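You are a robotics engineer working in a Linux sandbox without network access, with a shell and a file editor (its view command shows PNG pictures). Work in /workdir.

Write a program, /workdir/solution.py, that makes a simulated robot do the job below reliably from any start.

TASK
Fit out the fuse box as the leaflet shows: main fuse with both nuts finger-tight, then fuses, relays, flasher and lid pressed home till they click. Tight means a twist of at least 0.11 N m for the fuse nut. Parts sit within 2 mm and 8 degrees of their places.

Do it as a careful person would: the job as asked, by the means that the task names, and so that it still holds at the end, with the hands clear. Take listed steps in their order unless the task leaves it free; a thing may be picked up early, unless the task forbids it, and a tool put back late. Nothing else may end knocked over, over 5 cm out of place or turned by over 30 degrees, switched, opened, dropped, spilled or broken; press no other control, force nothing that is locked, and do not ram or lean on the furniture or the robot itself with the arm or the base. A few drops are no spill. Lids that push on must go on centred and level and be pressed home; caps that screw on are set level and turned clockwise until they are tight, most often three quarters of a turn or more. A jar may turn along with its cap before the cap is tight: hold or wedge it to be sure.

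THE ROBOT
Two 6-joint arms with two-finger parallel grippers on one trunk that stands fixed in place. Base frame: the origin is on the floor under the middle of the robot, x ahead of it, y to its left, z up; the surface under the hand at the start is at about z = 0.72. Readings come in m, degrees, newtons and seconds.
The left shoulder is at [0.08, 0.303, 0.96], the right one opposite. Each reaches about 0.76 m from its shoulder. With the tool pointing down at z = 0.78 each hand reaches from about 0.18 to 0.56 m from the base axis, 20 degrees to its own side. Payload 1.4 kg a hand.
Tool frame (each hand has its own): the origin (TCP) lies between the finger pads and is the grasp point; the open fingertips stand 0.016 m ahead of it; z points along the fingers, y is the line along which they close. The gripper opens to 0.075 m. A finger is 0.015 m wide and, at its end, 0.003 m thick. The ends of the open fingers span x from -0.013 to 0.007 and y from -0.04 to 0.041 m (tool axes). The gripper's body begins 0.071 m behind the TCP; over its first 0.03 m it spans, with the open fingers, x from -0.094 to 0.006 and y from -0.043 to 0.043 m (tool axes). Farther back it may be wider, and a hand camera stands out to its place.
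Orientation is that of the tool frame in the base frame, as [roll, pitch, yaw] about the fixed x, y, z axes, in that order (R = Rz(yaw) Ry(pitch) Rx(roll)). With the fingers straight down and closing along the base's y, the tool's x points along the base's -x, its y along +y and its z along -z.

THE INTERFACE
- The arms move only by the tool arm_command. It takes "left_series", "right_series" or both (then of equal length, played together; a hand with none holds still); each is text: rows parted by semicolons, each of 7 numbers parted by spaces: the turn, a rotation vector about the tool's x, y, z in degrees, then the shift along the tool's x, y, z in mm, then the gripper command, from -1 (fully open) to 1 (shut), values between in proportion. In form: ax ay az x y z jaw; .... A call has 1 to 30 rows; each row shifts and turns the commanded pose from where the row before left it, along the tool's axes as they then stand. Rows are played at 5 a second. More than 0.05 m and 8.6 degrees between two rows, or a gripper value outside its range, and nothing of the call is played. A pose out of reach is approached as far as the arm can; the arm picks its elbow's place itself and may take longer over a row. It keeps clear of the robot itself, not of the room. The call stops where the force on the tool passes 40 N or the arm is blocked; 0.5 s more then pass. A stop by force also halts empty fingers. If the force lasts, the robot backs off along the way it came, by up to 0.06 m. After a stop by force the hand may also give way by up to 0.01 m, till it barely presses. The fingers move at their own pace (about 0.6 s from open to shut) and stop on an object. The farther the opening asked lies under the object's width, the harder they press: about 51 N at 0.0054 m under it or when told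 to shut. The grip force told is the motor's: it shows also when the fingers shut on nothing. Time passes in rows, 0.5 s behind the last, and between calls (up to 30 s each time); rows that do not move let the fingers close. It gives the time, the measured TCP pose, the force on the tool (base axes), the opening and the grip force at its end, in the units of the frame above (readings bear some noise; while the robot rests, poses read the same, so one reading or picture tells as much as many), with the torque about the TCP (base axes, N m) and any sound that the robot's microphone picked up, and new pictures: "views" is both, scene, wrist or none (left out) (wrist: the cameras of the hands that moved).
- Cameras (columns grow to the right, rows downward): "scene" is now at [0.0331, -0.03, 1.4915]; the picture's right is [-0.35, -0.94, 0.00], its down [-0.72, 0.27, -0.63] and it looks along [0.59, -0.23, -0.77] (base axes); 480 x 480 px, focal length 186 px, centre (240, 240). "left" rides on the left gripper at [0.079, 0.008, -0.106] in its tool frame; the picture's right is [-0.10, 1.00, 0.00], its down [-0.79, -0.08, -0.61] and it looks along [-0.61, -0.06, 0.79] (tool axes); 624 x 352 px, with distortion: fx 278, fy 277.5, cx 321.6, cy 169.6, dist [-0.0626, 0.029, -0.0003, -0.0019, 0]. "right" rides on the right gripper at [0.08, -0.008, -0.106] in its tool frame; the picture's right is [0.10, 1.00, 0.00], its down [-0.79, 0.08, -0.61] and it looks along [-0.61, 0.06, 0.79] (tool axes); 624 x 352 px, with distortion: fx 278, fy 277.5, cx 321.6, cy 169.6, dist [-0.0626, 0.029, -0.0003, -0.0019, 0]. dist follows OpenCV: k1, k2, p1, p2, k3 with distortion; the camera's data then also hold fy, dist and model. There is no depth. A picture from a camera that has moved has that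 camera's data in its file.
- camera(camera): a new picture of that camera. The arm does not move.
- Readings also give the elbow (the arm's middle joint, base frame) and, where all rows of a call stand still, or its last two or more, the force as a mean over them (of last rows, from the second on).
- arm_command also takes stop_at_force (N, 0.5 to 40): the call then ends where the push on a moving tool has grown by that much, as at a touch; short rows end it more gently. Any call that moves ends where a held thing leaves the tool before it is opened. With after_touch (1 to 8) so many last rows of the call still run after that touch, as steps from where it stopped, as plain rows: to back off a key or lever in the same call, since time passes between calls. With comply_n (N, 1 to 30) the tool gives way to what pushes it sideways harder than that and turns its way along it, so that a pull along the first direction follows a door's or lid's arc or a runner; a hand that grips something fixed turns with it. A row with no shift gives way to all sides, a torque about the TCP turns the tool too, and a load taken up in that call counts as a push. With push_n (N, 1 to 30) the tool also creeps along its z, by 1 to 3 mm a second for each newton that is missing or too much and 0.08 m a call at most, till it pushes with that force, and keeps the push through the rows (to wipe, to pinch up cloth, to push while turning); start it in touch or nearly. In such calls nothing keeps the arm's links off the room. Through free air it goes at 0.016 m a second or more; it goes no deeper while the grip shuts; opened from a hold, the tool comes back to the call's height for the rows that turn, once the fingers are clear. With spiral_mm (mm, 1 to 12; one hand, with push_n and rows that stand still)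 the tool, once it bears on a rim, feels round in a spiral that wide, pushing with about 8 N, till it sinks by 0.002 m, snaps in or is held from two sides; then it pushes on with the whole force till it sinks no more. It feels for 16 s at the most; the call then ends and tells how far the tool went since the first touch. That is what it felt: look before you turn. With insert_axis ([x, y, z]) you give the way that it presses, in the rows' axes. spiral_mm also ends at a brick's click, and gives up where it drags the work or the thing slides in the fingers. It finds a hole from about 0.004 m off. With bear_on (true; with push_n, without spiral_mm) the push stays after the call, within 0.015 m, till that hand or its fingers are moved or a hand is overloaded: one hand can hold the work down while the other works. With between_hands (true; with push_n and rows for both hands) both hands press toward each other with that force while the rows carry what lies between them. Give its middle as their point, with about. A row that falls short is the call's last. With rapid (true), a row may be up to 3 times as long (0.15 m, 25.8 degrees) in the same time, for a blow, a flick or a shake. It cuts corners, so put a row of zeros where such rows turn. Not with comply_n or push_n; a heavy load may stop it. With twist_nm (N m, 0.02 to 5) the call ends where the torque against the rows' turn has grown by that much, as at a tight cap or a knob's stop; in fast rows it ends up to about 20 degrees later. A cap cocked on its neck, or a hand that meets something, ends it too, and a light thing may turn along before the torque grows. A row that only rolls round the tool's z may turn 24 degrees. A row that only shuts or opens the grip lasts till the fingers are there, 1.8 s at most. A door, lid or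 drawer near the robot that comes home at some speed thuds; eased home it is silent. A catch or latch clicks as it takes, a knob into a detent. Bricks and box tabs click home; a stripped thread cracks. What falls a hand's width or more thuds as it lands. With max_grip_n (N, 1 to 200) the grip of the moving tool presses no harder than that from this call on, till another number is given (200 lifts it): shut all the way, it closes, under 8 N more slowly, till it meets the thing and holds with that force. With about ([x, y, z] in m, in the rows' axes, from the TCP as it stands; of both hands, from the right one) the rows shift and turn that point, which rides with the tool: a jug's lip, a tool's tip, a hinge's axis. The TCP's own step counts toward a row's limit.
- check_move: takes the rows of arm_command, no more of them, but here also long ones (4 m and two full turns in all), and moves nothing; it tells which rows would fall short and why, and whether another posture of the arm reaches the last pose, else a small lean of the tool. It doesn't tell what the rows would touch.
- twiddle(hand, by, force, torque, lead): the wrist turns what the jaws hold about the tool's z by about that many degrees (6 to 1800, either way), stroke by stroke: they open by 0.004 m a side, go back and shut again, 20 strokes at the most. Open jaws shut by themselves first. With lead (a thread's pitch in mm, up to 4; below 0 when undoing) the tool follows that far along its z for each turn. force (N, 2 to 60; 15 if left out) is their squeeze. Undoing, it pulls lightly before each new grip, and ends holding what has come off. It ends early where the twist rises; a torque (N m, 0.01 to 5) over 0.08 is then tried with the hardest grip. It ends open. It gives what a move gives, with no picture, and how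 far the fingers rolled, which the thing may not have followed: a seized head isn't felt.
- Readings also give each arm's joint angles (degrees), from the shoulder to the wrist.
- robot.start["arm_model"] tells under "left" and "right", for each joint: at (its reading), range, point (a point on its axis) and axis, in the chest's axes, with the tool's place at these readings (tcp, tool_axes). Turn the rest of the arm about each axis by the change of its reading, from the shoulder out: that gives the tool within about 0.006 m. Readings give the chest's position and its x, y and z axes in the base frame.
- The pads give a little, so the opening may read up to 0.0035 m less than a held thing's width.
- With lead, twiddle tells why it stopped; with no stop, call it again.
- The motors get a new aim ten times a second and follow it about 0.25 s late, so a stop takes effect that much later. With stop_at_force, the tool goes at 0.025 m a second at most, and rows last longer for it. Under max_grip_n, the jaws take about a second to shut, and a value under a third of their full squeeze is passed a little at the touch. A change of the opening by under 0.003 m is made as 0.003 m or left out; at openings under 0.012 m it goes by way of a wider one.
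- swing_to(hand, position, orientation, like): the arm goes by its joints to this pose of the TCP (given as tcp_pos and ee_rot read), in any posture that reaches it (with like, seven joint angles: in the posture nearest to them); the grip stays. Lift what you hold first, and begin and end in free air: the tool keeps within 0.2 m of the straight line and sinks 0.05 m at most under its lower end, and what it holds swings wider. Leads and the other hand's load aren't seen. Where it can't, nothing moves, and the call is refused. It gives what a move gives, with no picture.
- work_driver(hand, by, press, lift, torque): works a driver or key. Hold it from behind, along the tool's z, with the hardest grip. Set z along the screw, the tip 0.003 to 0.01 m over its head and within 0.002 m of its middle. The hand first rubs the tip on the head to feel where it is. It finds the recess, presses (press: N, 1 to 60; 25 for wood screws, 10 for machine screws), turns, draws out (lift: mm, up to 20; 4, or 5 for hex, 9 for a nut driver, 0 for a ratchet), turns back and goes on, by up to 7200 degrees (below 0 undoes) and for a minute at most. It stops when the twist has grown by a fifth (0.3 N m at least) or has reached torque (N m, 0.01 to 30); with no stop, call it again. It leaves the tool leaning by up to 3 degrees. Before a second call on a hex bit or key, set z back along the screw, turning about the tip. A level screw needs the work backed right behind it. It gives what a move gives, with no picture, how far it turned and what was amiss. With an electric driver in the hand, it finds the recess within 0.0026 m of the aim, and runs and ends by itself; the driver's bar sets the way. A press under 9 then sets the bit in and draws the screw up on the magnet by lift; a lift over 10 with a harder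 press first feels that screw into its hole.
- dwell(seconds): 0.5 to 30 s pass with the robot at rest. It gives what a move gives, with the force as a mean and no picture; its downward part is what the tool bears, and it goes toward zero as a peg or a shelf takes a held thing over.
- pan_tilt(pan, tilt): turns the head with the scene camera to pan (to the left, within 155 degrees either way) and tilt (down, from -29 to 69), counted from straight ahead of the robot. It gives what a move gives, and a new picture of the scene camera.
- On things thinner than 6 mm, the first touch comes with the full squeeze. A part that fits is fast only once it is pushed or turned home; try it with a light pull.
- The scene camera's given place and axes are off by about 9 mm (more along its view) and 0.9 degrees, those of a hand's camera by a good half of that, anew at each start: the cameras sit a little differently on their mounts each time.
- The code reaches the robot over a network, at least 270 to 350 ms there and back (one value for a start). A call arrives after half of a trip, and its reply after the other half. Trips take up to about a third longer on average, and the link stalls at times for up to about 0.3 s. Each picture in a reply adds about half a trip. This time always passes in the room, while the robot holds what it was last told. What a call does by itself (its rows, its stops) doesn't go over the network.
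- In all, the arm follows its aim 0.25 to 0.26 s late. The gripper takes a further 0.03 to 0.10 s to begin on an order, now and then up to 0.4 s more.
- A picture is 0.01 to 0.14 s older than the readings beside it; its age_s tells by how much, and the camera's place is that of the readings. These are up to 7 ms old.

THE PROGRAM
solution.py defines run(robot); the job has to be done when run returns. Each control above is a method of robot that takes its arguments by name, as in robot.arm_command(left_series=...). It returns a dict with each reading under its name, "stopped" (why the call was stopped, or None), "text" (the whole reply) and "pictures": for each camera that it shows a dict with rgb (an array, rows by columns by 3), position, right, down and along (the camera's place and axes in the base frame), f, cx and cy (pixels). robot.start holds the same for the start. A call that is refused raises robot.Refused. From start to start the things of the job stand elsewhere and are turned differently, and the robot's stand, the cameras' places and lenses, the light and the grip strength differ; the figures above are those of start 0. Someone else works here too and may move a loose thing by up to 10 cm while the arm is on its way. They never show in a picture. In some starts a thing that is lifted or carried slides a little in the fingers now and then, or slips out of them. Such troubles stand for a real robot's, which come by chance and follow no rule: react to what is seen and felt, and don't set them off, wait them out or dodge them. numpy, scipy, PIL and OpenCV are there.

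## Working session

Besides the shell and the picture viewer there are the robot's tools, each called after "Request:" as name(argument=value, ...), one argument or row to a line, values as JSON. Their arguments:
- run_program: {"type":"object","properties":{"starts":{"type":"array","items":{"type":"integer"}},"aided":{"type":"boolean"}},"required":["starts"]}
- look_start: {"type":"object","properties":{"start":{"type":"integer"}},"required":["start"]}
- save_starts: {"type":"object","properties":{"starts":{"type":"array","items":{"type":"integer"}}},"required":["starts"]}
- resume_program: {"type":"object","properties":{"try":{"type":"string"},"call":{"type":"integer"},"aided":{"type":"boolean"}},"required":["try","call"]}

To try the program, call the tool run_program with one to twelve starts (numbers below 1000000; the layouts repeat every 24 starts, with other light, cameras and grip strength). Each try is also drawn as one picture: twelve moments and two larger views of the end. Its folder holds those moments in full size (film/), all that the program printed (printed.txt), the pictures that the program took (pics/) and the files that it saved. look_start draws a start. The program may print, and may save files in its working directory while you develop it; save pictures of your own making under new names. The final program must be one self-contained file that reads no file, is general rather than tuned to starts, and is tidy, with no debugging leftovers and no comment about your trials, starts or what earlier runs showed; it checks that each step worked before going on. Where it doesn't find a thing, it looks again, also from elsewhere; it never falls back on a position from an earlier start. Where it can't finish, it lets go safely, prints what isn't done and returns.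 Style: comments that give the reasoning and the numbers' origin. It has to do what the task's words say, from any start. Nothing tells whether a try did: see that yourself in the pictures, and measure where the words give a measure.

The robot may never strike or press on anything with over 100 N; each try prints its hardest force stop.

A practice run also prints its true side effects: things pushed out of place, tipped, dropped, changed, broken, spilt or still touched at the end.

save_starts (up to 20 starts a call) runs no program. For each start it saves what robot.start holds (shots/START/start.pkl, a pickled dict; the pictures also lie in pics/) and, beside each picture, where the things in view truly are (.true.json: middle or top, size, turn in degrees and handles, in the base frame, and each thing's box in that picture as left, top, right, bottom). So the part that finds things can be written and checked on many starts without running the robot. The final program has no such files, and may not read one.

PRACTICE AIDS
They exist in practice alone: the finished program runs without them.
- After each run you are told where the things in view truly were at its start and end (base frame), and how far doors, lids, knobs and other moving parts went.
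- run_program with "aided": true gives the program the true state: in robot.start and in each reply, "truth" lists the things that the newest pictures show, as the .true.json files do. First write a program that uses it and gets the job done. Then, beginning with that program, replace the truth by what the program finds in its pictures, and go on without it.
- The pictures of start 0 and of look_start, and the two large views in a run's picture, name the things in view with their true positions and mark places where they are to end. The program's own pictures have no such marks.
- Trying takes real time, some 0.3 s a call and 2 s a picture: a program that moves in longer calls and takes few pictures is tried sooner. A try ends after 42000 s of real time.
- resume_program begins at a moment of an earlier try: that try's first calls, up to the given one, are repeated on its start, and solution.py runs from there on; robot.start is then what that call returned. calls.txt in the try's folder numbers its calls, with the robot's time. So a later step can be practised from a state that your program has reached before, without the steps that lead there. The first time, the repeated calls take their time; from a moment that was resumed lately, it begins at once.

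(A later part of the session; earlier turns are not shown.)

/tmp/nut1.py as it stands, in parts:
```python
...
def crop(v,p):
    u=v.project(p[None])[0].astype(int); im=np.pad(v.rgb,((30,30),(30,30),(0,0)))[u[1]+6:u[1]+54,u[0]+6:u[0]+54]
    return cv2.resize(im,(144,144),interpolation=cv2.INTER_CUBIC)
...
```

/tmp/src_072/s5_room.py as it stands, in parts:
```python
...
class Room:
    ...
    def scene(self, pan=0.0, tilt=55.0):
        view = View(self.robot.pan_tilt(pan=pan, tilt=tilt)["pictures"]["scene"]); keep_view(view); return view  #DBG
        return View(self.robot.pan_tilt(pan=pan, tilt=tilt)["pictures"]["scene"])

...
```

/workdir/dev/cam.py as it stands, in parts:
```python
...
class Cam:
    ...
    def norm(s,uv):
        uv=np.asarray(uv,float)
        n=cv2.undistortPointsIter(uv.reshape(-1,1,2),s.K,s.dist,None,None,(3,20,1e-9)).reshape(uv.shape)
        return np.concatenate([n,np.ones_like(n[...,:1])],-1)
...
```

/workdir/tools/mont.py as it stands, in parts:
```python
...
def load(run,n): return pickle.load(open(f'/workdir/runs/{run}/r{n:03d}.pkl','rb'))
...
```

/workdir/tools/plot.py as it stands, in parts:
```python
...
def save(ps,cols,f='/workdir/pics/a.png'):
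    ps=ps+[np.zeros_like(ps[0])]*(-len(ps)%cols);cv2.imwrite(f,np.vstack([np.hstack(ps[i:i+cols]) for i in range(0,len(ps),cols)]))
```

View /workdir/pics/a.png

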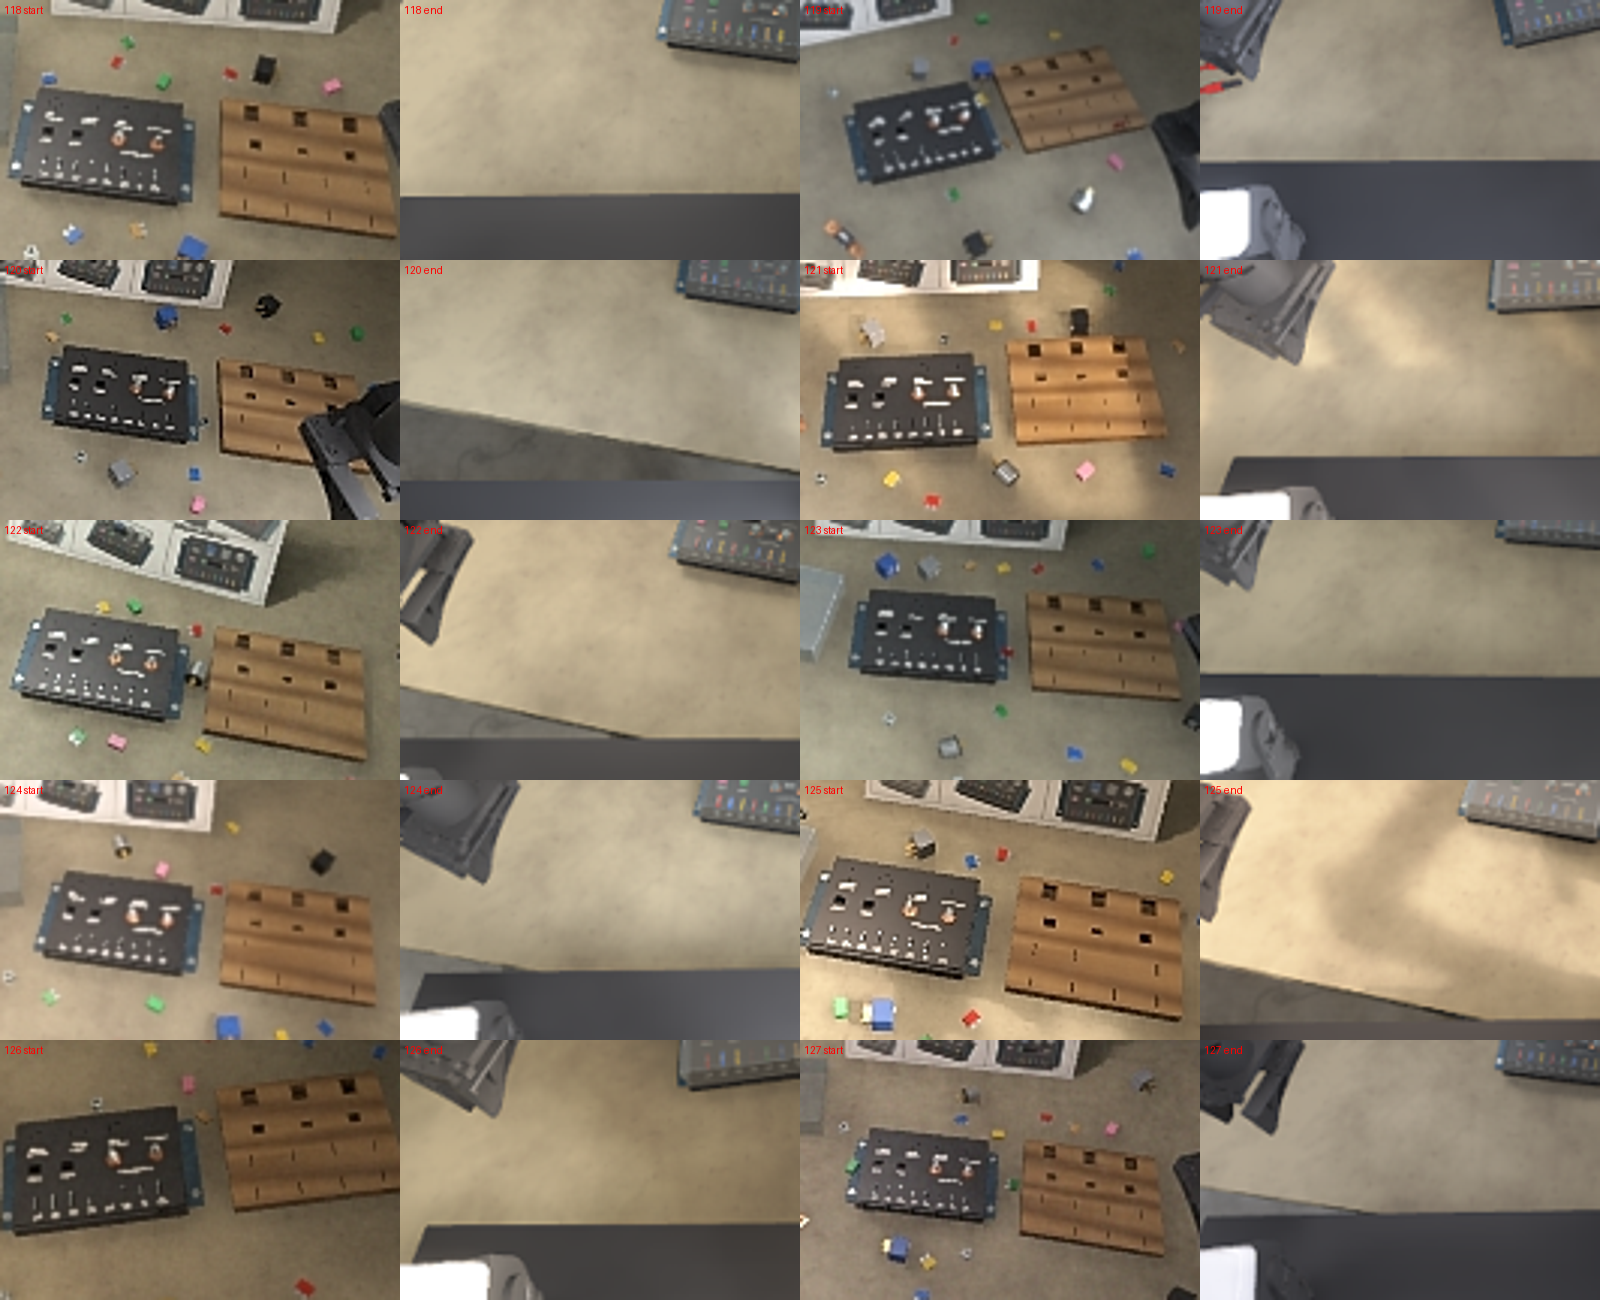

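View /workdir/pics/b.png

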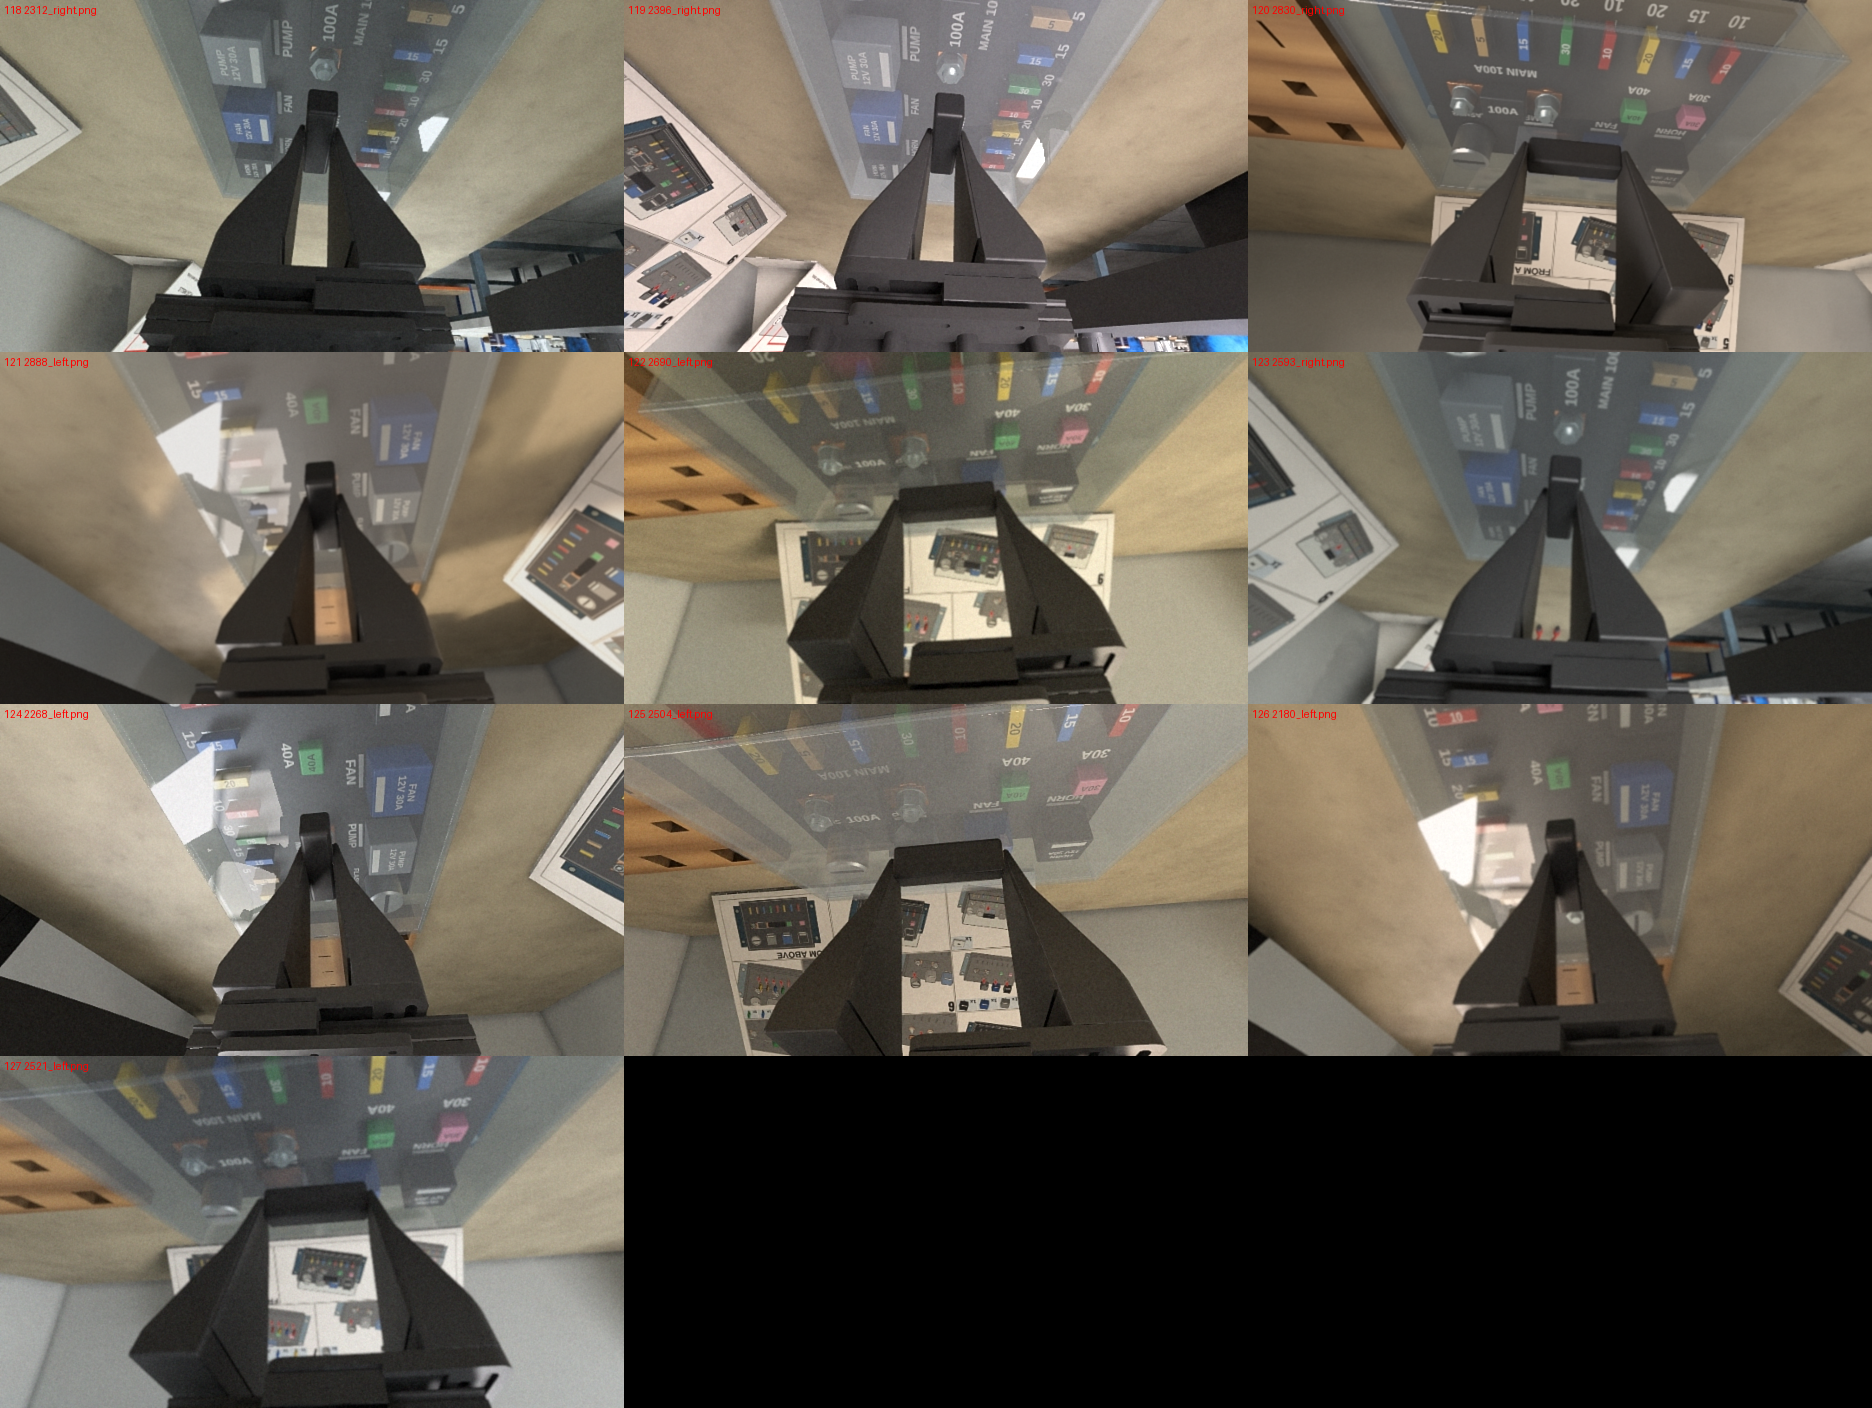

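```bash
cd /workdir; cat > /tmp/m.py <<'E'
import glob,json,re,cv2,numpy as np
from PIL import Image,ImageDraw
main={118:(.449,-.109),119:(.484,-.101),120:(.544,-.228),121:(.482,.045),122:(.498,-.041),123:(.476,-.094),124:(.469,-.003),125:(.51,-.027),126:(.449,.104),127:(.476,-.088)}
A=Image.new('RGB',(4*400,5*260)); B=Image.new('RGB',(4*440,5*240))
def pr(c,p):
    v=np.array(p)-c['position']; z=v@c['along']; return c['cx']+c['f']*(v@c['right'])/z, c['cy']+c['f']*(v@c['down'])/z, z, v
for i,s in enumerate(main):
    d='runs/072_start%d/'%s; F=sorted(glob.glob(d+'film/*.png'))
    P=sorted(glob.glob(d+'pics/*.png'),key=lambda f:int(re.findall(r'/(\d+)_[a-z]+\.png',f)[0]))
    sc=[p for p in P if 'scene' in p and abs(json.load(open(p[:-3]+'json'))['along'][1])<.05][0]; c=json.load(open(sc[:-3]+'json'))
    u,w,_,_=pr(c,(main[s][0],main[s][1]-.08,.74))
    for k,f in enumerate((sc,F[-1])):
        im=Image.open(f).convert('RGB').crop((int(u-66),int(w-43),int(u+67),int(w+43))).resize((400,260),Image.BICUBIC); ImageDraw.Draw(im).text((4,4),'%d %s'%(s,('start','end')[k]),fill='red')
        A.paste(im,((i%2*2+k)*400,i//2*260))
    C=[]
    for p in P[int(len(P)*.72):-14]:
        if 'scene' in p: continue
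        c=json.load(open(p[:-3]+'json')); u,w,z,v=pr(c,(*main[s],.76)); h=c['f']*.044/max(z,1e-3)
        if z>0 and h*.8<u<624-h*.8 and 25<w<150: C.append((np.linalg.norm(v)*(1+abs(v[2])/np.linalg.norm(v))*(1.5 if abs(u-315)<h+15 and w>75 else 1),p,u,w,h))
    C.sort(); C=[C[0]]+[x for x in C if abs(x[2]-C[0][2])+abs(x[3]-C[0][3])>50][:1]
    for k,(_,p,u,w,h) in enumerate(C):
        im=Image.open(p).convert('RGB').crop((int(u-h*1.1),int(w-h*.6),int(u+h*1.1),int(w+h*.6))).resize((440,240),Image.BICUBIC); ImageDraw.Draw(im).text((4,4),'%d %s'%(s,p.split('/')[-1]),fill='red'); B.paste(im,((i%2*2+k)*440,i//2*240))
A.save('pics/a.png'); B.save('pics/b.png')
E
python3 /tmp/m.py
```

```text
Traceback (most recent call last):
  File "/tmp/m.py", line 20, in <module>
    C.sort(); C=[C[0]]+[x for x in C if abs(x[2]-C[0][2])+abs(x[3]-C[0][3])>50][:1]
                 ~^^^
IndexError: list index out of range
```

```bash
cd /workdir; sed -i 's/len(P)\*.72/len(P)*.56/; s/25<w<150/12<w<235/; s/h\*.8<u<624-h\*.8/h*.5<u<624-h*.5/; s/C=\[C\[0\]\]+/C=C[:1]+/' /tmp/m.py; python3 /tmp/m.py
```

```text
(no output)
```

View /workdir/pics/a.png

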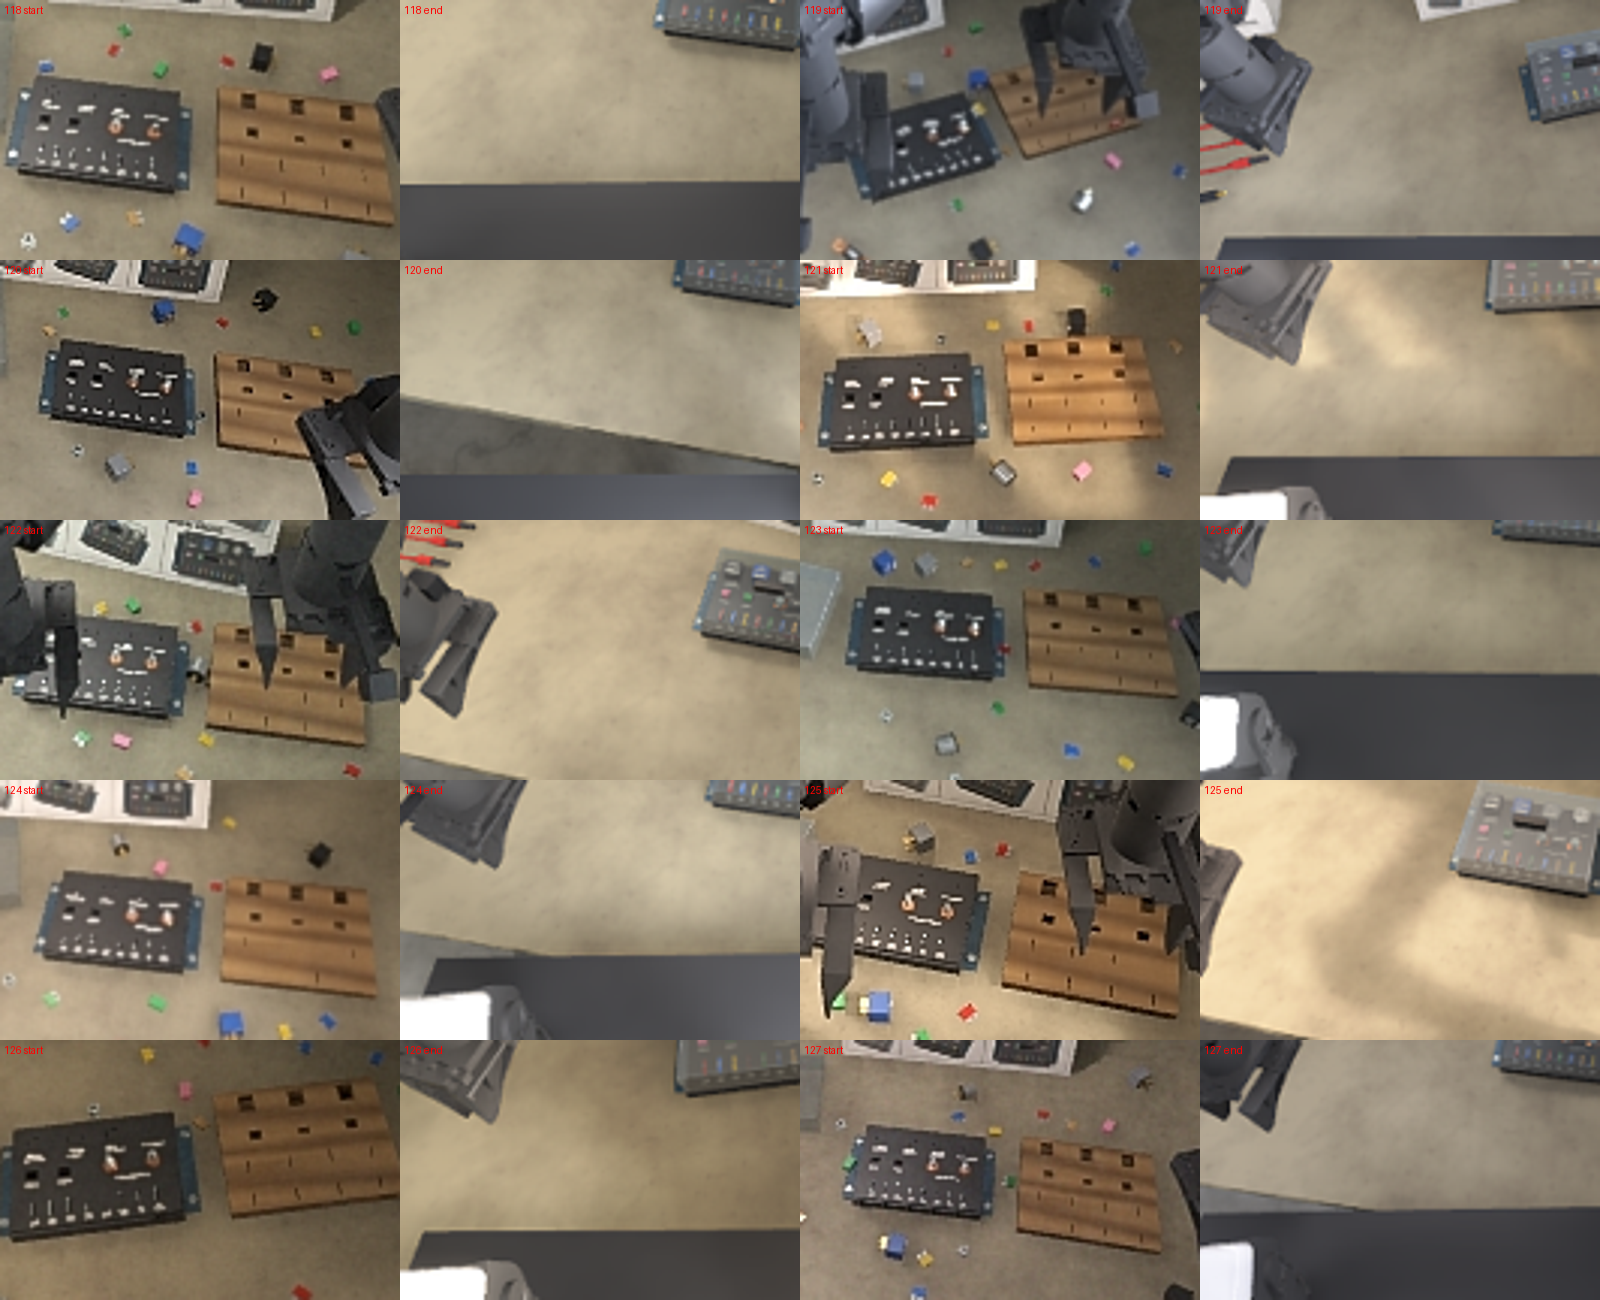

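View /workdir/pics/b.png

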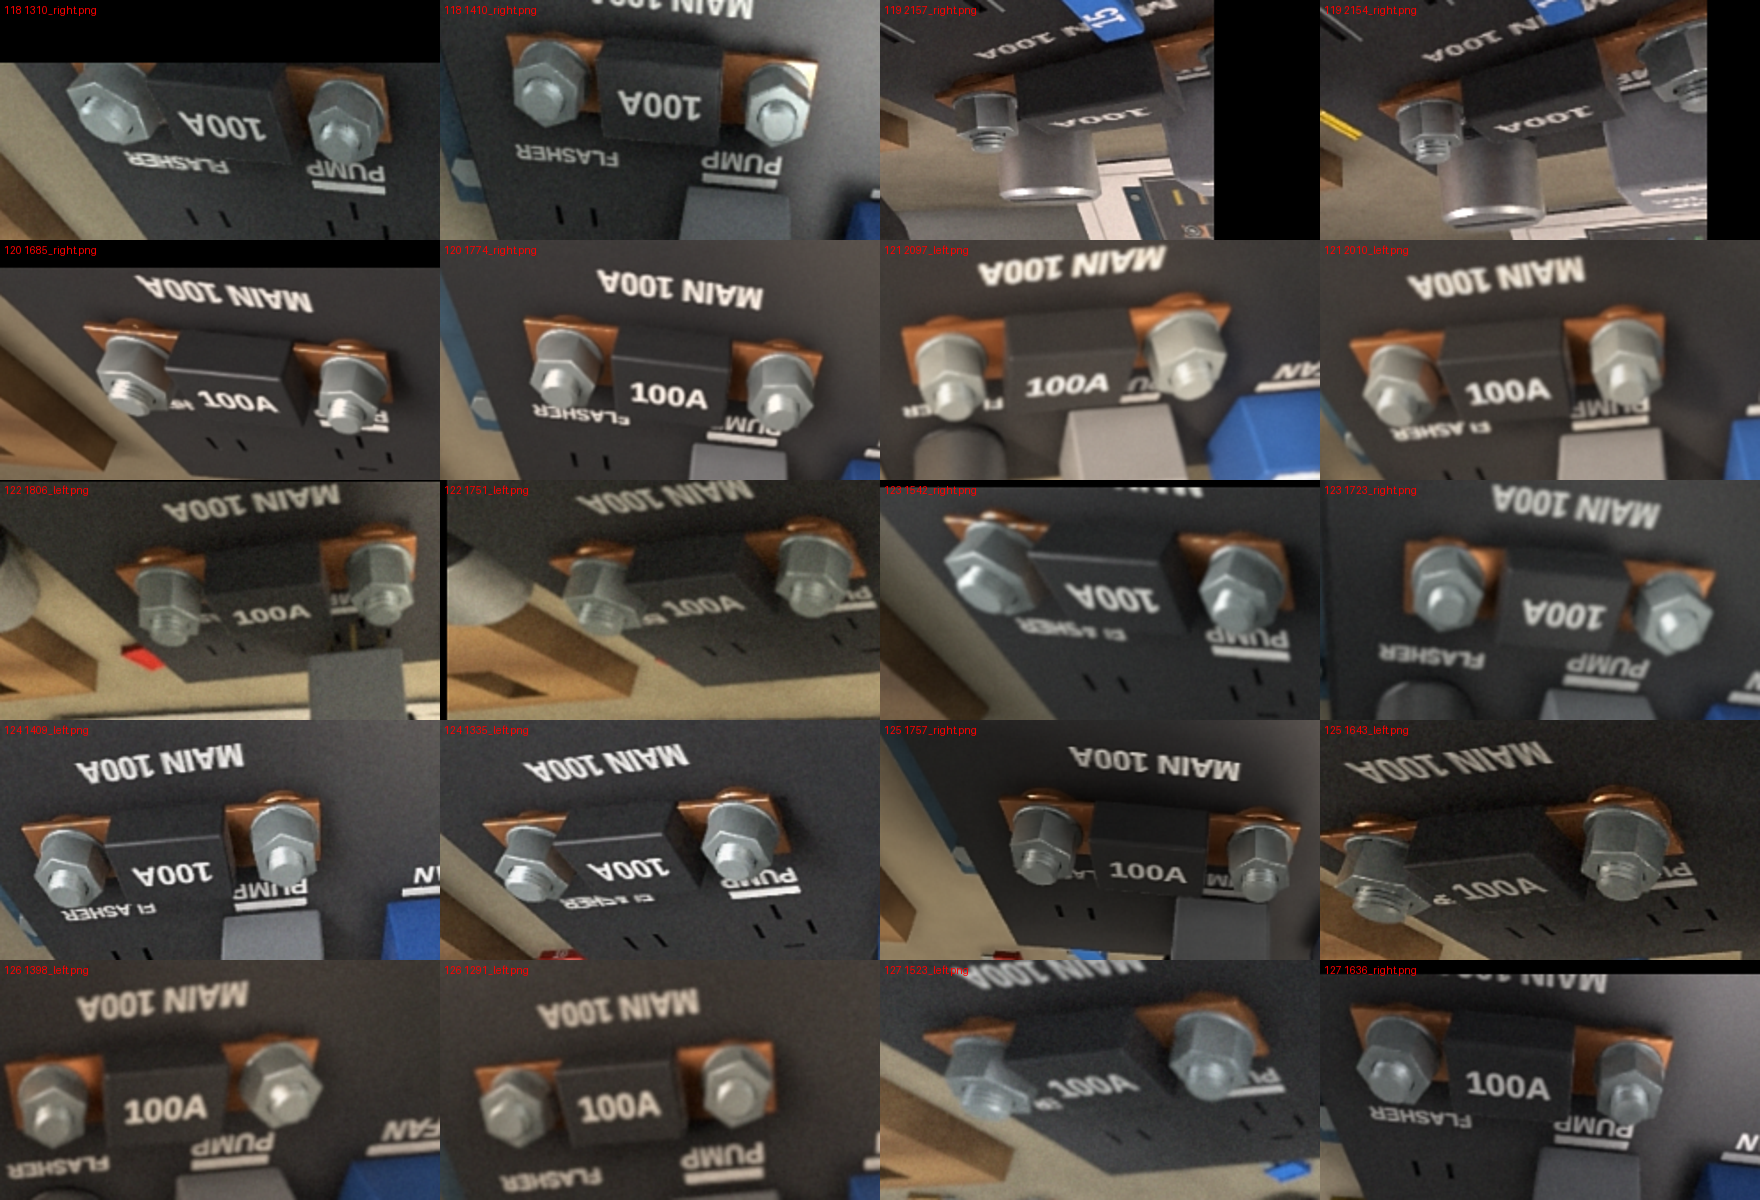

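```bash
cd /workdir; python3 - <<'E'
import glob,json,re,numpy as np
from PIL import Image,ImageDraw
main={118:(.449,-.109),119:(.484,-.101),120:(.544,-.228),121:(.482,.045),122:(.498,-.041),123:(.476,-.094),124:(.469,-.003),125:(.51,-.027),126:(.449,.104),127:(.476,-.088)}
A=Image.new('RGB',(4*400,5*260))
for i,s in enumerate(main):
    d='runs/072_start%d/'%s; F=sorted(glob.glob(d+'film/*.png'))
    P=sorted(glob.glob(d+'pics/*scene.png'),key=lambda f:int(re.findall(r'/(\d+)_[a-z]+\.png',f)[0])); sc=P[1]; c=json.load(open(sc[:-3]+'json'))
    v=np.array((main[s][0],main[s][1]-.08,.74))-c['position']; z=v@c['along']; u,w=c['cx']+c['f']*(v@c['right'])/z, c['cy']+c['f']*(v@c['down'])/z
    for k,f in enumerate((sc,F[-1])):
        im=Image.open(f).convert('RGB')
        if i==0: print(f,im.size)
        g=im.size[0]/480; im=im.crop(tuple(int(g*x) for x in (u-66,w-43,u+67,w+43))).resize((400,260),Image.BICUBIC); ImageDraw.Draw(im).text((4,4),'%d %s'%(s,('start','end')[k]),fill='red')
        A.paste(im,((i%2*2+k)*400,i//2*260))
A.save('pics/a.png')
E
```

```text
runs/072_start118/pics/004_scene.png (480, 480)
runs/072_start118/film/11_4743s.png (640, 400)
```

```bash
cd /workdir; python3 - <<'E'
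import glob,json,re,numpy as np
from PIL import Image,ImageDraw
main={118:(.449,-.109),119:(.484,-.101),120:(.544,-.228),121:(.482,.045),122:(.498,-.041),123:(.476,-.094),124:(.469,-.003),125:(.51,-.027),126:(.449,.104),127:(.476,-.088)}
A=Image.new('RGB',(4*400,5*260))
for i,s in enumerate(main):
    d='runs/072_start%d/'%s; F=sorted(glob.glob(d+'film/*.png'))
    P=sorted(glob.glob(d+'pics/*scene.png'),key=lambda f:int(re.findall(r'/(\d+)_[a-z]+\.png',f)[0])); sc=P[1]; c=json.load(open(sc[:-3]+'json'))
    v=np.array((main[s][0],main[s][1]-.08,.74))-c['position']; z=v@c['along']; u,w=c['cx']+c['f']*(v@c['right'])/z, c['cy']+c['f']*(v@c['down'])/z
    for k,f in enumerate((sc,F[-1])):
        im=Image.open(f).convert('RGB')
        if k: im=im.crop((120,0,520,400)).resize((480,480),Image.BICUBIC)
        im=im.crop(tuple(int(x) for x in (u-66,w-43,u+67,w+43))).resize((400,260),Image.BICUBIC); ImageDraw.Draw(im).text((4,4),'%d %s'%(s,('start','end')[k]),fill='red')
        A.paste(im,((i%2*2+k)*400,i//2*260))
A.save('pics/a.png')
E
```

```text
(no output)
```

View /workdir/pics/a.png

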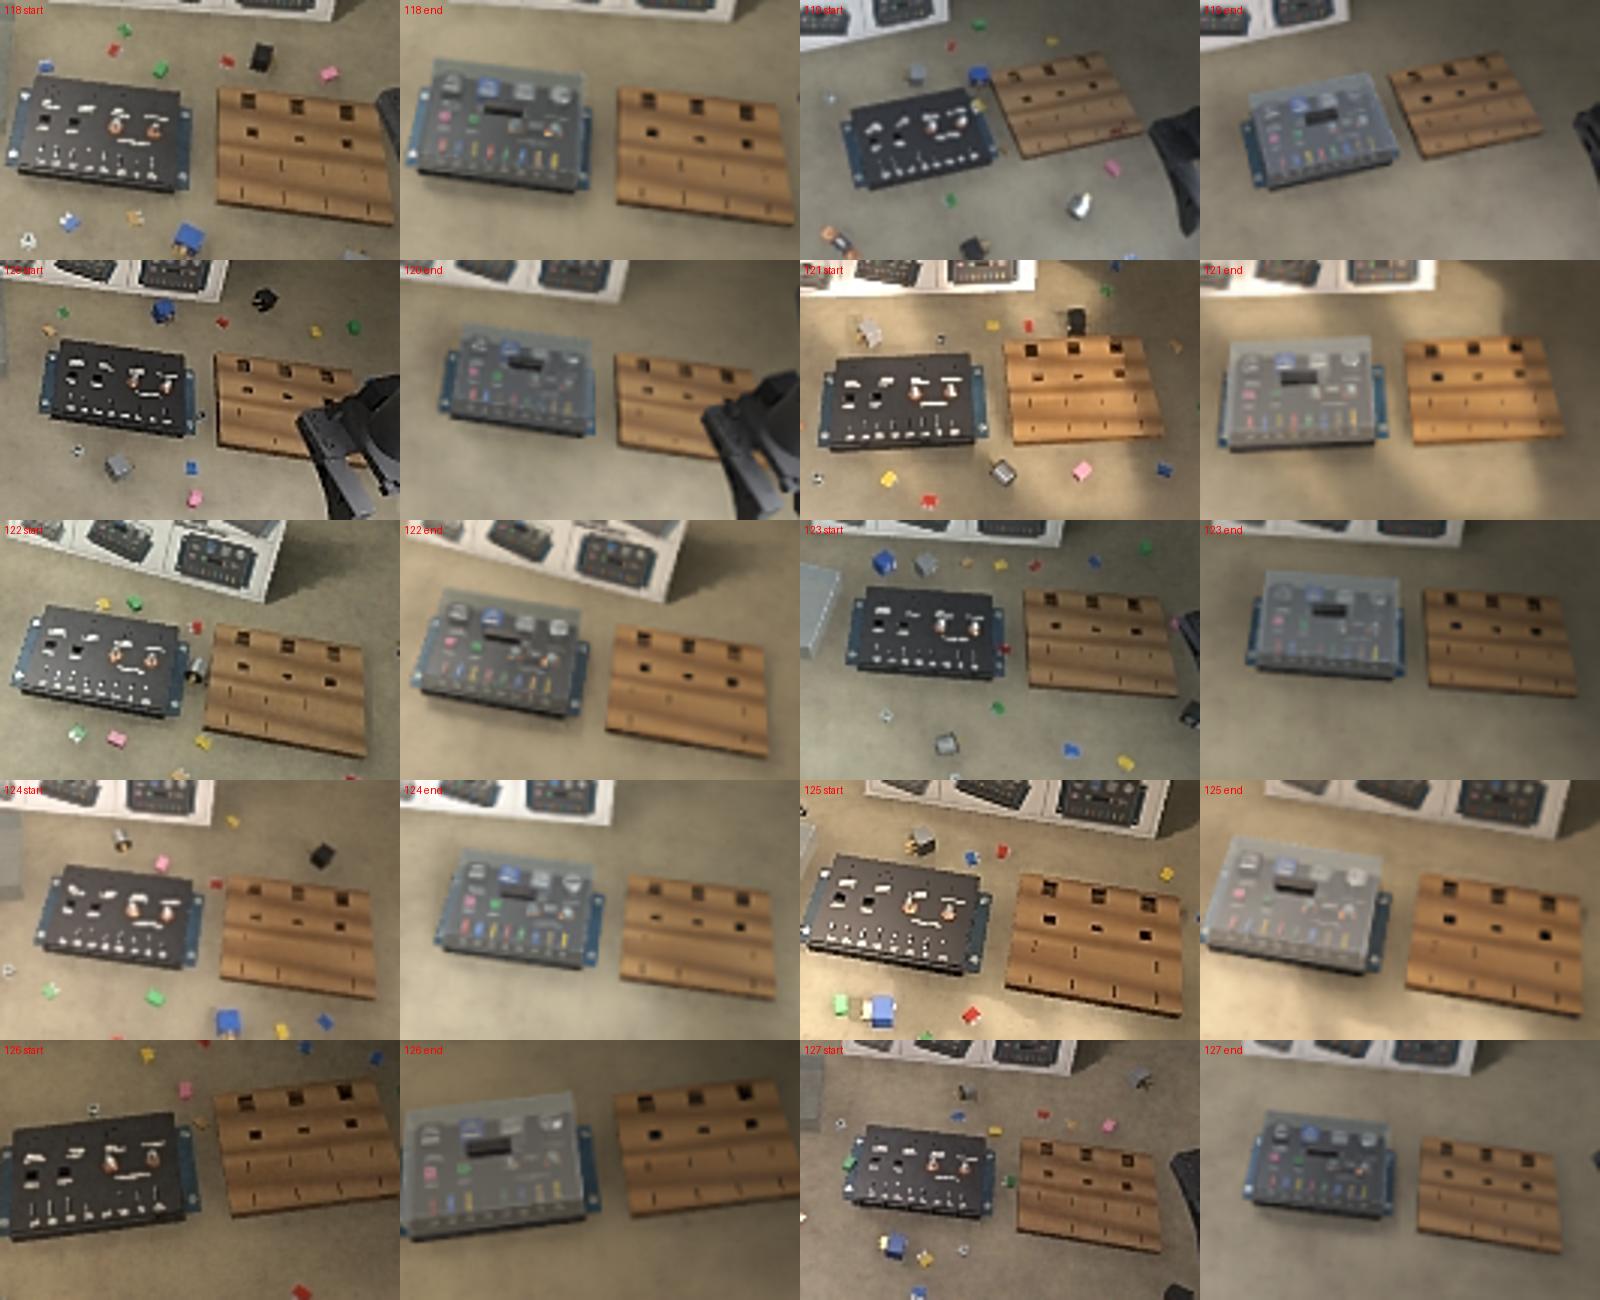

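```bash
cd /workdir; cmp solution.py runs/072_start118/solution.py && echo "solution.py is the tested file"; grep -n 'print(' solution.py | grep -v '_print('; grep -h . runs/072_start*/printed.txt | cut -c1-90 | sort | uniq -c
```

```text
solution.py is the tested file
2414:    print("Trouble: %s." % trouble)
2704:    print("Not done: " + ", ".join(missing) if missing else "The fuse box is fitted out.")
     10 The fuse box is fitted out.
      1 Trouble: the 10 A fuse of slot 4 or the block is not where it was.
      1 Trouble: the 30 A cartridge did not click.
      1 Trouble: the 30 A cartridge did not go in.
      1 Trouble: the fan relay may be held the wrong way round.
      1 Trouble: the fingers missed the 20 A fuse of slot 8.
      1 Trouble: the horn relay may be held the wrong way round.
      1 Trouble: the left arm was stopped: stopped in row 11 (left hand): the held thing left the 
      1 Trouble: the left arm was stopped: stopped in row 8 (left hand): the held thing left the t
      1 Trouble: the left arm was stopped: stopped in row 9 (left hand): the held thing left the t
      1 Trouble: the left hand missed the fan relay.
      2 Trouble: the right arm was stopped: stopped in row 6 (right hand): the held thing left the
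      2 Trouble: the right nut or the block is not where it was.
```

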